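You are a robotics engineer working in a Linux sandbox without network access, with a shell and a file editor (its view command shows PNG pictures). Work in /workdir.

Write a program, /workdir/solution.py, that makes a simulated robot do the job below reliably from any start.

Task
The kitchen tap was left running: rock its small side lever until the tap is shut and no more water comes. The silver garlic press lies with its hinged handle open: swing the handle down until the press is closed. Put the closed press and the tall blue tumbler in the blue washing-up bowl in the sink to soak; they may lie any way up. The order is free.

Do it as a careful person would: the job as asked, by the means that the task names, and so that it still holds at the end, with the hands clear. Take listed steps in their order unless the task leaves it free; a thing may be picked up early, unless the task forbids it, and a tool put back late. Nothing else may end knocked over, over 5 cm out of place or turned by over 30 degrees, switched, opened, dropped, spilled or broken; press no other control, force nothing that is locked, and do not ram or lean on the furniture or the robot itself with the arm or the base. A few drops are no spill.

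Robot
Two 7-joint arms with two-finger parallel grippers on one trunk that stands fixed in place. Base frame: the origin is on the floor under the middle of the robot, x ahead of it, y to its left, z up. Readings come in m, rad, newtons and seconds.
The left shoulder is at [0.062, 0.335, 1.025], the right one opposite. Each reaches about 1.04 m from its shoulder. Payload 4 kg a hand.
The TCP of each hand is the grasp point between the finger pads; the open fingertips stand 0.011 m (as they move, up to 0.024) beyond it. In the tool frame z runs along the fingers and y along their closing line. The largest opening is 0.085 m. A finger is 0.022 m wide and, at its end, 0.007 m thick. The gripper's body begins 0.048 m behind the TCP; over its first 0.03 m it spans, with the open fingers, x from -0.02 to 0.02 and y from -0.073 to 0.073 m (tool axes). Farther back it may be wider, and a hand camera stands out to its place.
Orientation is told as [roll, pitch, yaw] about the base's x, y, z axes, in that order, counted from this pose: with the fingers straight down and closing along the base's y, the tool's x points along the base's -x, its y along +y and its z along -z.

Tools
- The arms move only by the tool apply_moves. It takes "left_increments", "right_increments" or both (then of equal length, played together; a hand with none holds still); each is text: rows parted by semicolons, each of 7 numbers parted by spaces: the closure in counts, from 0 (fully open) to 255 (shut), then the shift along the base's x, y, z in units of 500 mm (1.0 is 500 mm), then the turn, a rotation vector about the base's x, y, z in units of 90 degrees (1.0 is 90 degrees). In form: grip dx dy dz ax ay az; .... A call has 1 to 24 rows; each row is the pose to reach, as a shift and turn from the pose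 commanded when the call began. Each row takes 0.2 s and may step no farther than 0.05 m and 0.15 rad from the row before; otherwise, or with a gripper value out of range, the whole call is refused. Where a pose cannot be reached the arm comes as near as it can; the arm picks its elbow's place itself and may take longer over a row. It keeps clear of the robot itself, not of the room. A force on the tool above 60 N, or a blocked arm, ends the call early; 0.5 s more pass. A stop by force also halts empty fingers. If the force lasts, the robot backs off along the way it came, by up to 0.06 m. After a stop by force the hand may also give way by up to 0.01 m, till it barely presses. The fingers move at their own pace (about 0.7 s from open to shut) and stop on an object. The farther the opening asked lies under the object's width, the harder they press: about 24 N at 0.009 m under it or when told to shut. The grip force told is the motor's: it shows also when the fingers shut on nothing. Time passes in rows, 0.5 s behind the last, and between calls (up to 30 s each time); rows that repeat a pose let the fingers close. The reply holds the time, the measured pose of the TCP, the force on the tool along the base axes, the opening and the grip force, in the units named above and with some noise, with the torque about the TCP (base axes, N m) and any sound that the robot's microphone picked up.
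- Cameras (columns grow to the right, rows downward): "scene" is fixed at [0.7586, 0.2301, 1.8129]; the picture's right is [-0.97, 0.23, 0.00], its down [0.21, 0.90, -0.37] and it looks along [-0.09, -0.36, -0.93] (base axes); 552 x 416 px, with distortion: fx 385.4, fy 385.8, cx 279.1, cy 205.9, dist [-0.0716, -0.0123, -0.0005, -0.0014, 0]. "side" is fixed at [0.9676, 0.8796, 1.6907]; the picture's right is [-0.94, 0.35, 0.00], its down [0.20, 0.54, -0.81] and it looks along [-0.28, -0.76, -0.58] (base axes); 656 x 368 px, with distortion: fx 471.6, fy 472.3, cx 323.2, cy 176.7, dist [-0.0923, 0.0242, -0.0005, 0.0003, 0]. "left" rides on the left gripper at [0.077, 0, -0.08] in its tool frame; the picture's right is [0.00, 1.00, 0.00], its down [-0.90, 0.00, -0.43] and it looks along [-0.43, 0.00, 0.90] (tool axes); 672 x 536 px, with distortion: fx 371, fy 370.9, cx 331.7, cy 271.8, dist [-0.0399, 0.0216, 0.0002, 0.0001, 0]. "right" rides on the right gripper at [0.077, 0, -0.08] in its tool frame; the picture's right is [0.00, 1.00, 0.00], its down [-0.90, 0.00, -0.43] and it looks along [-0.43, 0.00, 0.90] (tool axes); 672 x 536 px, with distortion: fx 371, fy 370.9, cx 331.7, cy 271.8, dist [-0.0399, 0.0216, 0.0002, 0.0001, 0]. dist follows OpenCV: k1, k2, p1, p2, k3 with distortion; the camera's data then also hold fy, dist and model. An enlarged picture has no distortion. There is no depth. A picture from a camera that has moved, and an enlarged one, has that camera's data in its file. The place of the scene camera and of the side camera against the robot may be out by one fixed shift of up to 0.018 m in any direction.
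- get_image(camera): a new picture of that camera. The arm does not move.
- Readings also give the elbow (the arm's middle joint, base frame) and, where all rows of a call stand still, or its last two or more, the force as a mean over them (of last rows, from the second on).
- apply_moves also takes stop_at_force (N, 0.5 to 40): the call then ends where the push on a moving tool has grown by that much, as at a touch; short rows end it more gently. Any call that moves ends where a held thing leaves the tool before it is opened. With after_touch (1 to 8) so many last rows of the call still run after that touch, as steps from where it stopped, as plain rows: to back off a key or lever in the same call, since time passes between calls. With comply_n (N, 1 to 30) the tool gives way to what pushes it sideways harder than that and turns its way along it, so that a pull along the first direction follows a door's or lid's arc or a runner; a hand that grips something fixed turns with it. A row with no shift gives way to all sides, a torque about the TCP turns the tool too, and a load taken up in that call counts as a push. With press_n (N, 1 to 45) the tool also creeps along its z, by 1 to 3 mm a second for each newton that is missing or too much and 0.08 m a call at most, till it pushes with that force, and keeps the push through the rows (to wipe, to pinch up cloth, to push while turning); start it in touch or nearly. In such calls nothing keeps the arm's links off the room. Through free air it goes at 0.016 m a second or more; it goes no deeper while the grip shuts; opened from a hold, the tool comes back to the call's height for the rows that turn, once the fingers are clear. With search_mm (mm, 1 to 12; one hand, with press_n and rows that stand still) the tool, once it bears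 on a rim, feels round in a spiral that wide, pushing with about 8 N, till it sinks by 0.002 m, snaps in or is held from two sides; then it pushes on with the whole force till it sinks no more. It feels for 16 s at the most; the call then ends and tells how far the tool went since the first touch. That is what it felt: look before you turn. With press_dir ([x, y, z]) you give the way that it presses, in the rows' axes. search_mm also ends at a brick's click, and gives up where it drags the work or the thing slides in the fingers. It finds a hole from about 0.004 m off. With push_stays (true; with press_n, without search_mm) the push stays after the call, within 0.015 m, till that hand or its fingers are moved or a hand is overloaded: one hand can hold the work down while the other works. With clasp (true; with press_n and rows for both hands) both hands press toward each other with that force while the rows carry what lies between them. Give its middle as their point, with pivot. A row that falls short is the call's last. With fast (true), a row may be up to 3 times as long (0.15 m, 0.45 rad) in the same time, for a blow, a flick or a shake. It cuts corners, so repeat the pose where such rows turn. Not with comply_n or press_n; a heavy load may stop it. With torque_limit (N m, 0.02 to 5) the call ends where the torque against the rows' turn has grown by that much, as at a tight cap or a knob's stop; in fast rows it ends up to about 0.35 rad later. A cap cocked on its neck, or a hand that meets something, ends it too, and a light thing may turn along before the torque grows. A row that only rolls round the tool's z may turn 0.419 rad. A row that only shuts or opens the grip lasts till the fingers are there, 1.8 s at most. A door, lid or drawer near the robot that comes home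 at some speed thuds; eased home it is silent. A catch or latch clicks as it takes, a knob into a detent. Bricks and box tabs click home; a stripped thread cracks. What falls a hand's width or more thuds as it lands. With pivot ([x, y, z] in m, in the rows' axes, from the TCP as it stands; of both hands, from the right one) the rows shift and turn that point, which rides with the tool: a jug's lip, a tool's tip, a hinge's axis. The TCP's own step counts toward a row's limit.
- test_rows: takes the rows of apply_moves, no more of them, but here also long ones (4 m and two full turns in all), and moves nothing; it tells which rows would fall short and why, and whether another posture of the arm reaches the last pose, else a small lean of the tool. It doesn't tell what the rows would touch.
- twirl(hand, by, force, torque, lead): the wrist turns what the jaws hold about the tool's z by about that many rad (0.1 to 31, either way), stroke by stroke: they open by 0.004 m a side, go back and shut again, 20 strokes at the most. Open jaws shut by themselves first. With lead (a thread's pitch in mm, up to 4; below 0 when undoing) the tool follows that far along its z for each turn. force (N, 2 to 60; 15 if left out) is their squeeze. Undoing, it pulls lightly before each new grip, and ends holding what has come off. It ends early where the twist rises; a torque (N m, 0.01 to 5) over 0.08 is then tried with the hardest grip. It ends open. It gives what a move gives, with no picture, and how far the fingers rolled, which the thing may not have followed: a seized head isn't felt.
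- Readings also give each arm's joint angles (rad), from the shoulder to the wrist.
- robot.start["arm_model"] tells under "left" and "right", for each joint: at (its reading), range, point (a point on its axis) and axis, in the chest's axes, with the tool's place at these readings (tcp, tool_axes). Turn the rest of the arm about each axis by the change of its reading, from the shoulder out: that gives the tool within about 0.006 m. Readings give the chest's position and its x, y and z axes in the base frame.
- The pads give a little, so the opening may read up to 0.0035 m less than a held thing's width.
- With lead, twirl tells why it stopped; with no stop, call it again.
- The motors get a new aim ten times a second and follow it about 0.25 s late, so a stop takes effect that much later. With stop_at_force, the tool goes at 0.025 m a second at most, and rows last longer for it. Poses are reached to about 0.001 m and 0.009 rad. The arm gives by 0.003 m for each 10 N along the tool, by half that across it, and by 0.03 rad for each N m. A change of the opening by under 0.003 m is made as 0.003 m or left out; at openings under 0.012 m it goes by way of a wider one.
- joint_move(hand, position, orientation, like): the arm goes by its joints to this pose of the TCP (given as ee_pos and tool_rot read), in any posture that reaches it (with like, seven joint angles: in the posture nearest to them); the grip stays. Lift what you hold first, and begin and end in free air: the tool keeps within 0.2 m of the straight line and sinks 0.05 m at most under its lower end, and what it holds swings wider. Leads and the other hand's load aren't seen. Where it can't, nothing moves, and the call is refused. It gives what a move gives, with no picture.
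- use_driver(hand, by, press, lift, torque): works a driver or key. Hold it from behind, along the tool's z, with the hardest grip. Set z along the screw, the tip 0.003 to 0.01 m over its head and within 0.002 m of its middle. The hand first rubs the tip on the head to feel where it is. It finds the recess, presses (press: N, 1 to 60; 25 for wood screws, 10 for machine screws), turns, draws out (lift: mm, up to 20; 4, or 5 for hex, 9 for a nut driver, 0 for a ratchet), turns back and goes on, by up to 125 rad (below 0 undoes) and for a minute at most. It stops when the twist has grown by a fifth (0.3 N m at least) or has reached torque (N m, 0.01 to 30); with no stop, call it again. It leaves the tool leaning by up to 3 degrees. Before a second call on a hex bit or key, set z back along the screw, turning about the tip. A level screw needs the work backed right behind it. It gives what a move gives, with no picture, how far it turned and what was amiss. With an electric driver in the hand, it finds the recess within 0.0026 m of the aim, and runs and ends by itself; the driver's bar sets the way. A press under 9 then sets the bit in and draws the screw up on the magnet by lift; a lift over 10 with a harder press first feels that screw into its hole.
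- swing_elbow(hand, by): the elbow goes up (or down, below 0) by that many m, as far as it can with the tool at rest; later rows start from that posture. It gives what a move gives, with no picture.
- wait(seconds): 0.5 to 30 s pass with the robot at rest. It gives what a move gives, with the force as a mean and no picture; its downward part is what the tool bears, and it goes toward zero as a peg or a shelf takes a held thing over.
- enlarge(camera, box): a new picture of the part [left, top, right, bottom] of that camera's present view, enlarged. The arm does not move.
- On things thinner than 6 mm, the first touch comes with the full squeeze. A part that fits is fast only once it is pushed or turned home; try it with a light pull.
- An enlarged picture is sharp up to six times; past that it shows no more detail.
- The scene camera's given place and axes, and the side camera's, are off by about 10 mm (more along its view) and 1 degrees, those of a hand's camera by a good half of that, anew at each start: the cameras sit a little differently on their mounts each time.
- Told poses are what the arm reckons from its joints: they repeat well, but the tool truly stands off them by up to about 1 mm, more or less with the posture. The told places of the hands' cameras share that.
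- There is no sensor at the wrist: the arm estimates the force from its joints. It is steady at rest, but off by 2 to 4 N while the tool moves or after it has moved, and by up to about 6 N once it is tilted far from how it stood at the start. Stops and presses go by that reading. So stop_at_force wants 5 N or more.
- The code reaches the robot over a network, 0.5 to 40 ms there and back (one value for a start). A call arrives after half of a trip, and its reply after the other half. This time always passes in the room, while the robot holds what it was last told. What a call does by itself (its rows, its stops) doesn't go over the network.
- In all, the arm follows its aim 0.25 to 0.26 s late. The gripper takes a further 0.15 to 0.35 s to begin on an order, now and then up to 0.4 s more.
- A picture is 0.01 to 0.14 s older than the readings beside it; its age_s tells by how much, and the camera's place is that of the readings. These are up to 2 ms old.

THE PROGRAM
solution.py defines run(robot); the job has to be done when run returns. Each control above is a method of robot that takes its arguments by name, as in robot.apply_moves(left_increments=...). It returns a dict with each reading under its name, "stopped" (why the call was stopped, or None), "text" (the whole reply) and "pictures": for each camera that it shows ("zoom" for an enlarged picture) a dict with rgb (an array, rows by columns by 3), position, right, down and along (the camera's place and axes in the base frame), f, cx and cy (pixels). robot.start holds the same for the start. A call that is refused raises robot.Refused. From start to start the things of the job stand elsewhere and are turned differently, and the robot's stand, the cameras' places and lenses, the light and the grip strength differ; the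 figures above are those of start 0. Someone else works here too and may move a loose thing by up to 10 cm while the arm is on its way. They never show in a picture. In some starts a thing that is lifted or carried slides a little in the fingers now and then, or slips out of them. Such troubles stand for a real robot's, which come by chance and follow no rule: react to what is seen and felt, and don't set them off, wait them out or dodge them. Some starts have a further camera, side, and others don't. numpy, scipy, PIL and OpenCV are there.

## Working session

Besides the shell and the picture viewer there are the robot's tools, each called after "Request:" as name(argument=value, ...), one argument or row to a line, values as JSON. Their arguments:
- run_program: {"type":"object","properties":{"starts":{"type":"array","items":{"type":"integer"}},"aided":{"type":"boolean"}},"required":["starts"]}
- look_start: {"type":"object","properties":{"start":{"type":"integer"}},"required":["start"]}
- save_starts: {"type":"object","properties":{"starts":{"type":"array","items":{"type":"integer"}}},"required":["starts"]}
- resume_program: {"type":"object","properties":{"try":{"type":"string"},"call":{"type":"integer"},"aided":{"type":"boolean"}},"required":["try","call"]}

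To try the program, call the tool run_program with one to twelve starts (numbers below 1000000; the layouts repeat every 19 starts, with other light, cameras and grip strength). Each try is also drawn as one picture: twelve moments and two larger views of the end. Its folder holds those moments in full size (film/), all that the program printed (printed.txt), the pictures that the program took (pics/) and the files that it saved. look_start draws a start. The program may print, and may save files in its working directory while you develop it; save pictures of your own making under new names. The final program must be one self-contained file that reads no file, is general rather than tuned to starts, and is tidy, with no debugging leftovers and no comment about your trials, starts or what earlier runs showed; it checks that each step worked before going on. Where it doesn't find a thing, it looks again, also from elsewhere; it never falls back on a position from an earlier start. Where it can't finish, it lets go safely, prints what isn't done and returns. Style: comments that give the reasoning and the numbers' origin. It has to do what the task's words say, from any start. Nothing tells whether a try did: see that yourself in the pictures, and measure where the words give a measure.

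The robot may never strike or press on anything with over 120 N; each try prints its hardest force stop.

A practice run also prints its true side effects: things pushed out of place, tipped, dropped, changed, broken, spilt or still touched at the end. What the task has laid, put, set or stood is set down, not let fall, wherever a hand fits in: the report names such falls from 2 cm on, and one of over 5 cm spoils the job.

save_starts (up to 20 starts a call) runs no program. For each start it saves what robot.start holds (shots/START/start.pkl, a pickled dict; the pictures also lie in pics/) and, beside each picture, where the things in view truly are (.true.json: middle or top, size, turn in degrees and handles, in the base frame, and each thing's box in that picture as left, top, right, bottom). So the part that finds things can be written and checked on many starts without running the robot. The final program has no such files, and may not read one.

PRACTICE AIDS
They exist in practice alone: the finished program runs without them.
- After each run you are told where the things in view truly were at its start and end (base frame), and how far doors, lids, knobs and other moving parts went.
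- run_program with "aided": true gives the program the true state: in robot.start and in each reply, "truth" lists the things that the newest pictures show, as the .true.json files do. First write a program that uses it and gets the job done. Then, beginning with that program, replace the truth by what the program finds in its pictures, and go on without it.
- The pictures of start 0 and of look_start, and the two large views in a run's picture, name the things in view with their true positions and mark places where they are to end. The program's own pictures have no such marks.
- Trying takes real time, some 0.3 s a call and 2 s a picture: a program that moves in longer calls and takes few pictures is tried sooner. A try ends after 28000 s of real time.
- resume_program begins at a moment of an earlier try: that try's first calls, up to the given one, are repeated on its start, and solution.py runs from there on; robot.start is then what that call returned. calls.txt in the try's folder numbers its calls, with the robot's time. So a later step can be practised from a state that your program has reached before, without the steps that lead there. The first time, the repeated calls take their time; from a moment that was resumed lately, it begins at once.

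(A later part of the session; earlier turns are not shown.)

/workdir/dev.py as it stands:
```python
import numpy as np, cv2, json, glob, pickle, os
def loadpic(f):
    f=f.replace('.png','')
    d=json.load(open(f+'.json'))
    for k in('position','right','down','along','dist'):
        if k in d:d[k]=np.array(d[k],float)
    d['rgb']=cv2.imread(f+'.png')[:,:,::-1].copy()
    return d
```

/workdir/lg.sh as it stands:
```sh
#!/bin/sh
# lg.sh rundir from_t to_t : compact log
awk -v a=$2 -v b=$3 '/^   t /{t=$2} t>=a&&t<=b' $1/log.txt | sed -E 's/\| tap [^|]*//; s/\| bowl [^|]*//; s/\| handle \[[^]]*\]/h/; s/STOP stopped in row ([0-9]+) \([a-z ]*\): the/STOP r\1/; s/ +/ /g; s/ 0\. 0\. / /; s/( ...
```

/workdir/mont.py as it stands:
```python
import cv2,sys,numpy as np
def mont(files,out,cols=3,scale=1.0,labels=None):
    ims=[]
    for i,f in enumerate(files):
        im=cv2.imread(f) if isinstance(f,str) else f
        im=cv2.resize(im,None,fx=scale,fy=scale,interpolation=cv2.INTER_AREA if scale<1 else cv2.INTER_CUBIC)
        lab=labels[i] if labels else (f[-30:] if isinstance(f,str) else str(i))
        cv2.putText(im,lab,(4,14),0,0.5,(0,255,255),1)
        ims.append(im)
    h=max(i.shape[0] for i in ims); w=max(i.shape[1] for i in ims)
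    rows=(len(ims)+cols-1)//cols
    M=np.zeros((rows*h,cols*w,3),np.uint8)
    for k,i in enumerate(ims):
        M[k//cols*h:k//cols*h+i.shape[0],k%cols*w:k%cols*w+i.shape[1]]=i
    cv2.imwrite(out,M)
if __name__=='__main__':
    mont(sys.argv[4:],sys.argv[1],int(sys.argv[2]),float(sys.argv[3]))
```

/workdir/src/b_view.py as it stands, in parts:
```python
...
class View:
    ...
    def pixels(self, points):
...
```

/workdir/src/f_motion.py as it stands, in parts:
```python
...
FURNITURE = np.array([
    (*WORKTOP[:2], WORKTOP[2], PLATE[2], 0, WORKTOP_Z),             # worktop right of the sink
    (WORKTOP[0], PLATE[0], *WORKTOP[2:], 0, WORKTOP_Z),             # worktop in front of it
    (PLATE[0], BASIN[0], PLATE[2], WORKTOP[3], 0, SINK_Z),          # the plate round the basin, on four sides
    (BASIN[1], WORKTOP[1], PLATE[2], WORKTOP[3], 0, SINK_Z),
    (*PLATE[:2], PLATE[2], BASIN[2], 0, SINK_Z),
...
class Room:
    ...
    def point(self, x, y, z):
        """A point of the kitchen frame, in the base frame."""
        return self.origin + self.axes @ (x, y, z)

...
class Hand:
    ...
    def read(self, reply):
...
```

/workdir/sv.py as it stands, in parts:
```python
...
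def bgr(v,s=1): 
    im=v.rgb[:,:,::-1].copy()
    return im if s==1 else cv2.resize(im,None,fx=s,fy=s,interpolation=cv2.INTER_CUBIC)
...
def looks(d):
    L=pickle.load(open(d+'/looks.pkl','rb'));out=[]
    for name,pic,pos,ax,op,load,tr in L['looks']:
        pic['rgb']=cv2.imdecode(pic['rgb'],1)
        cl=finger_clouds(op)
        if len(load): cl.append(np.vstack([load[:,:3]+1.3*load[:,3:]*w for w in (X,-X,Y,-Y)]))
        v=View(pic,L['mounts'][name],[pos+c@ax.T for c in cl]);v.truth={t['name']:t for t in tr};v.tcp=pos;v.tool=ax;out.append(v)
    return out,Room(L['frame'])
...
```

```bash
cd /workdir && ./lg.sh runs/013_start6 70 175 | sed -E 's/\| tumbler.*//' | head -50; grep -E "FOUND|STOP|set down|FAIL|refus" runs/013_start7/log.txt | cut -c1-140
```

```text
 t 74.6 [0.4295 0.4201 1.2401] w 0.0851 [ 0. -0. -2.] [-0.3 -0.1 0. 1.3 -0.1 1.5 0.3] 
close gaps [ 0.02 -0.0085 -0.0026 -0.0026 -0.0634 -0.0634 0.02 0.0131]
 t 75.5 [ 0.4297 -0.3302 1.2399] w 0.0000 [ 0. -1. -0.] [ 0. -0.1 0. 1.4 0. 1.5 -0. ] 
 t 81.8 [ 0.6016 -0.4824 1.1526] w 0.0000 [ 0. -0. -0.] [-0.3 0.7 -0.1 0.5 0. 1.9 1.9] 
LOOK 8 h 59.9 | press [0.597, -0.418, 0.916] (-176.0, 0) 
fit press [ 0.6027 -0.5015 0.924 1.6496 1.0611] 67 0.61
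 t 85.2 [ 0.6011 -0.4824 1.0838] w 0.0000 [-0. -1. 2.] [-0.3 0.6 -0. 0.8 0. 1.7 1.9] 
LOOK 9 h 59.9 | press [0.597, -0.418, 0.916] (-176.0, 0) 
fit press [ 0.6033 -0.5023 0.924 1.6482 1.0529] 56 0.58
 t 93.1 [ 0.5945 -0.3889 0.9602] w 0.0000 [-0. 0. 2.] [-0.2 0.6 -0.1 1.3 0. 1.2 1.7] STOP r24 force on the tool changed by as much as w
 t 94.2 [ 0.594 -0.3889 0.98 ] w 0.0000 [ 0. -0. 0.] [-0.2 0.6 -0.1 1.3 0. 1.3 1.7] 
 t 95.7 [ 0.594 -0.3889 0.9799] w 0.0448 [ 0. -1. 0.] [-0.2 0.6 -0.1 1.3 0. 1.3 1.7] 
 t 97.1 [ 0.5938 -0.3891 1.0904] w 0.0448 [-0. -0. -0.] [-0.2 0.6 -0.1 1. 0. 1.6 1.7] 
LOOK 10 h -0.0 | press [0.597, -0.418, 0.916] (-176.0, 0) 
fit press [ 0.6013 -0.5041 0.924 1.6349 0.014 ] 86 0.87
 t 98.2 [ 0.5937 -0.3892 1.0899] w 0.0448 [-1. 0. 0.] [-0.2 0.6 -0.1 1. 0. 1.6 1.7] 
 t 108.6 [ 0.5962 -0.4289 1.043 ] w 0.0448 [ 1. -1. -1.] [ 0.1 0.6 0.1 1.2 0.4 1.4 -1.6] 
LOOK 11 h -0.0 | press [0.597, -0.418, 0.916] (-176.0, 0) 
fit press [ 0.6015 -0.5009 0.924 1.6392 -0.0182] 84 0.93
 t 112.1 [ 0.5965 -0.4266 0.9729] w 0.0448 [ 1. -1. 0.] [ 0.1 0.6 0. 1.4 0.4 1.2 -1.7] 
LOOK 12 h -0.0 | press [0.659, -0.431, 0.916] (158.0, 0) 
fit press [ 0.6022 -0.5032 0.924 1.6086 0.001 ] 10 0.14
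 t 113.1 [ 0.5966 -0.4265 0.9732] w 0.0448 [ 1. -1. 0.] [ 0.1 0.6 0. 1.4 0.4 1.2 -1.7] 
 t 114.6 [ 0.5966 -0.4267 1.0428] w 0.0448 [ 1. -1. -2.] [ 0.1 0.5 0. 1.2 0.4 1.4 -1.6] 
LOOK 13 h -0.0 | press [0.659, -0.431, 0.916] (158.0, 0) 
 t 119.9 [ 0.5079 -0.3159 1.2003] w 0.0448 [ 0. -2. -1.] [-0. 0. -0.1 1.4 0. 1.2 -0. ] 
LOOK 14 h -0.0 | press [0.659, -0.431, 0.916] (158.0, 0) 
bowl [ 0.7841 -0.036 ]
FOUND garlic press [ 0.6281 -0.5083 0.924 1.1945 0.0003]
FOUND garlic press [ 0.63   -0.3145  0.924   3.6099  0.      0.      1.068 ]
FOUND tumbler [0.5173 0.465  1.003  0.     0.    ]
   t 98.3 right [ 0.5221 -0.3685  0.9597] w 0.0000 [-0. -0.  1.] [-0.1  0.4  0.   1.6 -0.   1.1 -2.6] STOP stopped in row 24 (right hand): t
   t 136.4 right [ 0.7913 -0.0308  0.7679] w 0.0179 [ 0. -1. -1.] [ 0.4  1.1  0.   0.9 -0.   0.6  0. ] STOP stopped in row 14 (right hand): 
set down [-0.0018 -0.0004 -0.    ]
FOUND garlic press [ 0.8611 -0.0016  0.759   3.5197  0.      0.      0.1988]
TRAVEL FAILED [ 0.7651 -0.0397  0.9152]
FOUND garlic press [ 0.8097 -0.1914  0.924   3.1302  0.      0.     -0.0944]
FOUND garlic press [ 0.7079 -0.08    0.759   0.3844  0.      0.     -0.0104]
   t 234.3 left [ 0.7818 -0.0341  0.8034] w 0.0648 [-1. -0.  1.] [ 0.5  1.1  0.   0.9 -0.   0.6 -1.8] STOP stopped in row 14 (left hand): th
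set down [-0.003   0.0019  0.0054]
FOUND tumbler [ 0.7824 -0.0345  0.8061  1.3599  1.5402]
```

```bash
cd /workdir && grep -nE "17[5-9]\.[0-9]|18[0-3]\.[0-9]" runs/013_start2/calls.txt | cut -c1-150; cat > solution.py <<'EOF'
import pickle
def run(robot):
    r=robot.get_image(camera="right")
    print(r["right_ee_pos"],r["right_gripper_width"],[t for t in r["truth"] if "press" in t["name"]])
    robot.get_image(camera="scene")
EOF
```

```text
72:72 175.9 s apply_moves
73:73 177.4 s apply_moves
74:74 178.5 s apply_moves
75:75 179.9 s joint_move
76:76 181.3 s joint_move
77:77 183.1 s joint_move
```

Request:
resume_program(
  try="013_start2",
  call=75,
  aided=true,
)

```text
start 2: the program crashed; ended at 180 s after 1 calls; force stops 0; side effects: garlic press lever is still touched; picture: runs/014_start2/film.png
truly, at the start (base frame, m): kitchen tap middle [0.948, -0.201, 0.965], turned to 14.0 degrees (shut 0.0, open 40.0); garlic press handle middle [0.551, -0.496, 0.988], turned to 59.9 degrees (shut 0.0, open 115.0); garlic press middle [0.586, -0.457, 0.916], turned 138.0 degrees; washing-up bowl middle [0.785, -0.035, 0.798], turned 180.0 degrees; tall tumbler middle [0.526, 0.313, 1.003], turned -28.0 degrees
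truly, at the end (base frame, m): kitchen tap middle [0.942, -0.201, 0.958], turned to -0.0 degrees (shut 0.0, open 40.0); garlic press handle middle [0.606, -0.406, 0.929], turned to -0.0 degrees (shut 0.0, open 115.0); garlic press middle [0.609, -0.393, 0.916], turned 164.0 degrees; washing-up bowl middle [0.785, -0.035, 0.798], turned 180.0 degrees; tall tumbler middle [0.526, 0.313, 1.003], turned -28.0 degrees; soap block middle [0.8, -0.467, 0.949], turned 180.0 degrees; sponge basket middle [0.815, -0.425, 0.938], turned 180.0 degrees; sponge middle [0.798, -0.482, 1.008]; dish paste tub middle [0.825, -0.393, 0.965], turned 180.0 degrees; hand soap bottle middle [0.895, -0.303, 0.99], turned -90.0 degrees; hand soap bottle pump middle [0.881, -0.303, 1.103], slid to -0.0 (shut 0.0, open 0.014); floral tea towel middle [0.585, -0.622, 1.213], its own corners [[0.584, -0.635, 1.485], [0.655, -0.652, 1.194], [0.596, -0.624, 0.989], [0.491, -0.656, 1.106]], 11% lying open; dish soap bottle middle [0.968, -0.428, 1.077], turned -90.0 degrees; brush pot middle [0.998, -0.338, 0.958], turned 180.0 degrees; dish brush middle [0.998, -0.338, 1.04], turned 180.0 degrees; mug middle [0.717, 0.38, 0.952], turned 140.0 degrees
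truly, parts that move: kitchen tap turns from 0 (shut) to 40 (open) degrees: 14 at the start, -0 to 14 on the way, -0 at the end; garlic press handle turns from 0 (shut) to 115 (open) degrees: 59.9 at the start, -0 to 59.9 on the way, -0 at the end; hand soap bottle pump slides from 0 (shut) to 14 (open) mm: -0 at the start, -0 to -0 on the way, -0 at the end; dish soap bottle pump slides from 0 (shut) to 14 (open) mm: -0 at the start, -0 to -0 on the way, -0 at the end
Traceback (most recent call last):
  File "solution.py", line 4, in run
    print(r["right_ee_pos"],r["right_gripper_width"],[t for t in r["truth"] if "press" in t["name"]])
          ~^^^^^^^^^^^^^^^^
KeyError: 'right_ee_pos'
```

```bash
cd /workdir && ls runs/014_start2/pics | tail -3; cat > solution.py <<'EOF'
def run(robot):
    r=robot.get_image(camera="right")
    print(list(r.keys()), robot.start["right_ee_pos"],robot.start["right_gripper_width"],robot.start["right_gripper_force"],[t for t in r["truth"] if "press" in t["name"]])
    print(robot.start["text"])
EOF
```

```text
096_right.json
096_right.png
```

Request:
resume_program(
  try="013_start2",
  call=74,
  aided=true,
)

```text
start 2: the program ran to its end; ended at 178 s after 1 calls; force stops 0; side effects: garlic press is still touched; garlic press lever is still touched; picture: runs/015_start2/film.png
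truly, at the start (base frame, m): kitchen tap middle [0.948, -0.201, 0.965], turned to 14.0 degrees (shut 0.0, open 40.0); garlic press handle middle [0.551, -0.496, 0.988], turned to 59.9 degrees (shut 0.0, open 115.0); garlic press middle [0.586, -0.457, 0.916], turned 138.0 degrees; washing-up bowl middle [0.785, -0.035, 0.798], turned 180.0 degrees; tall tumbler middle [0.526, 0.313, 1.003], turned -28.0 degrees
truly, at the end (base frame, m): kitchen tap middle [0.942, -0.201, 0.958], turned to -0.0 degrees (shut 0.0, open 40.0); garlic press handle middle [0.576, -0.467, 0.95], turned to -0.0 degrees (shut 0.0, open 115.0); garlic press middle [0.585, -0.457, 0.937], turned 138.0 degrees; washing-up bowl middle [0.785, -0.035, 0.798], turned 180.0 degrees; tall tumbler middle [0.526, 0.313, 1.003], turned -28.0 degrees; soap block middle [0.8, -0.467, 0.949], turned 180.0 degrees; sponge middle [0.798, -0.482, 1.008]; sponge basket middle [0.815, -0.425, 0.938], turned 180.0 degrees; dish paste tub middle [0.825, -0.393, 0.965], turned 180.0 degrees; floral tea towel middle [0.585, -0.622, 1.213], its own corners [[0.584, -0.635, 1.485], [0.655, -0.652, 1.194], [0.596, -0.624, 0.989], [0.491, -0.656, 1.106]], 11% lying open; hand soap bottle middle [0.895, -0.303, 0.99], turned -90.0 degrees; hand soap bottle pump middle [0.881, -0.303, 1.103], slid to -0.0 (shut 0.0, open 0.014); dish soap bottle middle [0.968, -0.428, 1.077], turned -90.0 degrees; mug middle [0.717, 0.38, 0.952], turned 140.0 degrees; brush pot middle [0.998, -0.338, 0.958], turned 180.0 degrees; small pot holder middle [0.576, -0.644, 1.361], its own corners [[0.575, -0.645, 1.424], [0.522, -0.629, 1.361], [0.577, -0.641, 1.301], [0.631, -0.642, 1.363]], 34% lying open
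truly, parts that move: kitchen tap turns from 0 (shut) to 40 (open) degrees: 14 at the start, -0 to 14 on the way, -0 at the end; garlic press handle turns from 0 (shut) to 115 (open) degrees: 59.9 at the start, -0 to 59.9 on the way, -0 at the end; hand soap bottle pump slides from 0 (shut) to 14 (open) mm: -0 at the start, -0 to -0 on the way, -0 at the end; dish soap bottle pump slides from 0 (shut) to 14 (open) mm: -0 at the start, -0 to -0 on the way, -0 at the end
['stopped', 'text', 'taken', 'truth', 'pictures'] [0.5785, -0.464, 0.9544] 0.018 44.9 [{'name': 'garlic press handle', 'centre': [0.576, -0.467, 0.95], 'handles': [[0.618, -0.419, 0.953]], 'moves': 'turns', 'axis': [0.75, -0.67, 0.0], 'pivot': [0.529, -0.519, 0.945], 'now': -0.0, 'shut_open': [0.0, 115.0]}, {'name': 'garlic press', 'centre': [0.585, -0.457, 0.937], 'size': [0.036, 0.178, 0.025], 'yaw': 138.0, 'tilt': 0, 'foot_top_z': [0.924, 0.949]}]
t: 178.5
left_ee_pos: [0.4303, 0.4202, 1.2397]
left_tool_rot: [0.003, 0.351, -3.138]
left_force: [-1.4, -0.2, -1.3]
left_ft_torque: [0.18, -0.3, -0.06]
left_gripper_width: 0.0852
left_gripper_force: 0.0
left_joint angles: [-0.305, -0.056, 0.03, 1.353, -0.115, 1.515, 0.319]
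left_elbow: [0.036, 0.3281, 1.4449]
right_ee_pos: [0.5785, -0.464, 0.9544]
right_tool_rot: [-0.002, 0.434, 0.848]
right_force: [0.2, 0.0, 2.4]
right_ft_torque: [0.2, -0.03, 0.0]
right_gripper_width: 0.018
right_gripper_force: 44.9
right_joint angles: [-0.065, 0.801, -0.009, 1.037, 0.346, 1.581, -2.279]
right_elbow: [0.3608, -0.3551, 1.318]
right joints allow a turn about the tool's z of: [0.873, -5.76]
chest position: [-0.0, 0.0001, 1.0247]
chest axes: [[1.0, 0.0, 0.0], [0.0, 1.0, 0.0], [0.0, 0.0, 1.0]]
```

```bash
cd /workdir && python -c "
from mont import mont
import cv2,glob
a=sorted(glob.glob('runs/015_start2/pics/*right.png'))[-1];b=sorted(glob.glob('runs/014_start2/pics/*right.png'))[-1]
mont([cv2.imread(a),cv2.imread(b)],'view/s.png',2,.9,['held','slid'])"
```

```text
(no output)
```

View /workdir/view/s.png

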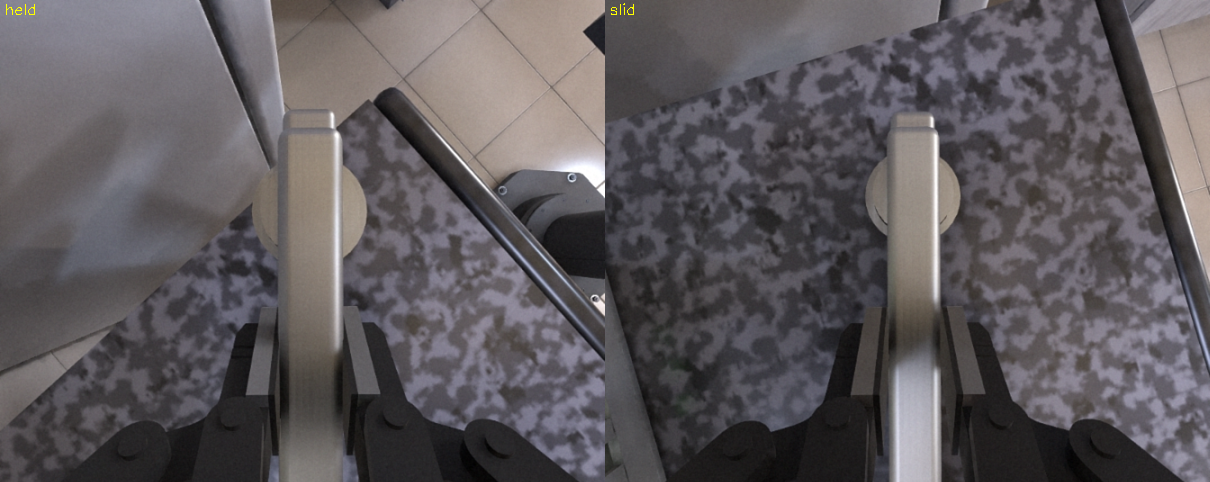

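```bash
cd /workdir && grep -n LOOK runs/012_start0/log.txt | cut -c1-22 | tail -12 | tr '\n' ' '; grep -B3 -A1 "FOUND garlic press \[ 0.7078" runs/013_start3/log.txt | cut -c1-60; python - <<'EOF'
from sv import *
V,room=looks('runs/012_start0');n=len(V)
W,_=looks('runs/013_start3')
import re
L=open('runs/013_start3/log.txt').read();k=int(re.findall(r'LOOK (\d+)',L[:L.index('FOUND garlic press [ 0.7078')])[-1])
mont([bgr(V[i]) for i in (n-5,n-4,n-3,n-2)]+[bgr(W[k-1]),bgr(W[k])],'view/s.png',3,.68,[str(i) for i in (n-5,n-4,n-3,n-2,k-1,k)])
EOF
```

```text
46:LOOK 9 right | tap  52:LOOK 10 right | tap 56:LOOK 11 right | tap 59:LOOK 12 right | tap 69:LOOK 13 right | tap 77:LOOK 14 right | tap 79:LOOK 15 right | tap 85:LOOK 16 left | tap  88:LOOK 17 left | tap  100:LOOK 18 left | tap 108:LOOK 19 left | tap 110:LOOK 20 left | tap    t 128.0 right [ 0.7178 -0.0283  1.0504] w 0.0456 [ 3. -3.
LOOK 15 right | tap [0.942, -0.151, 0.958] -0.0 | handle [0.
bowl [0.7846 0.0139]
FOUND garlic press [ 0.7078 -0.0201  0.759   0.4559  0.     
close gaps [-1.   -1.   -1.   -1.    0.02 -1.   -1.   -1.  ]
```

View /workdir/view/s.png

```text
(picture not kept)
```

```bash
cd /workdir && python - <<'EOF'
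from sv import *
S={}
for i in range(39):
    T={}
    for f in glob.glob(f'shots/{i}/pics/*.true.json'):
        for t in json.load(open(f))['things']: T[t['name']]=t
    b=T['washing-up bowl']['centre']
    for n,t in T.items():
        c=np.array(t['centre'])-[.637,b[1]-.163,0]
        S.setdefault(n,[]).append((c,t))
for n,l in S.items():
    c=np.array([a for a,_ in l]);t=l[0][1]
    print(n,len(l),c.mean(0).round(3),np.ptp(c,axis=0).round(3),t.get('size'),t.get('yaw'),t.get('foot_top_z'))
EOF
```

```text
kitchen tap 39 [ 0.311 -0.003  0.965] [0. 0. 0.] None None None
garlic press handle 39 [-0.074 -0.169  0.988] [0.148 0.295 0.001] None None None
garlic press 39 [-0.078 -0.17   0.916] [0.151 0.325 0.   ] [0.036, 0.178, 0.025] -47.0 [0.903, 0.928]
washing-up bowl 39 [0.148 0.163 0.798] [0. 0. 0.] [0.282, 0.275, 0.131] 180.0 [0.733, 0.864]
tall tumbler 39 [-0.094  0.479  1.003] [0.054 0.446 0.   ] [0.07, 0.071, 0.2] 176.0 [0.903, 1.103]
floral tea towel 32 [-0.052 -0.424  1.213] [0.    0.001 0.   ] None None None
small pot holder 10 [-0.061 -0.446  1.361] [0.    0.001 0.   ] None None None
mug 2 [0.08  0.578 0.952] [0. 0. 0.] [0.111, 0.079, 0.092] 140.0 [0.906, 0.998]
sponge 2 [ 0.161 -0.284  1.008] [0.    0.001 0.   ] None None None
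magnetic list board 2 [-0.207 -0.604  1.21 ] [0. 0. 0.] [0.115, 0.2, 0.016] -90.0 [1.11, 1.31]
marker pen 2 [-0.21  -0.604  1.239] [0. 0. 0.] [0.088, 0.091, 0.012] -90.0 [1.194, 1.285]
picture magnet 1 [-0.202 -0.537  1.446] [0. 0. 0.] [0.078, 0.055, 0.006] -90.0 [1.418, 1.473]
```

```bash
cd /workdir && python - <<'EOF'
from sv import *
V,room=looks('runs/013_start6')
def box(im,v,b,s,col=(0,255,0)):
    P=np.array([room.point(x,y,z) for x in b[:2] for y in b[2:4] for z in (max(b[4],.903),b[5])])
    for i in range(8):
        for j in range(i):
            if bin(i^j).count('1')==1:
                pts=np.linspace(P[i],P[j],12)
                if ((pts-v.position)@v.axes)[:,2].min()<.02: continue
                cv2.polylines(im,[np.round((v.pixels(pts)+.5)*s).astype(np.int32)],False,col,1,cv2.LINE_AA)
o=[]
for k in (0,1,2,10):
    v=V[k];im=bgr(v,1)
    for b in FURNITURE[8:13]: box(im,v,b,1)
    o.append(im)
mont(o,'view/s.png',2,1.0,['0','1','2','10'])
EOF
```

```text
(no output)
```

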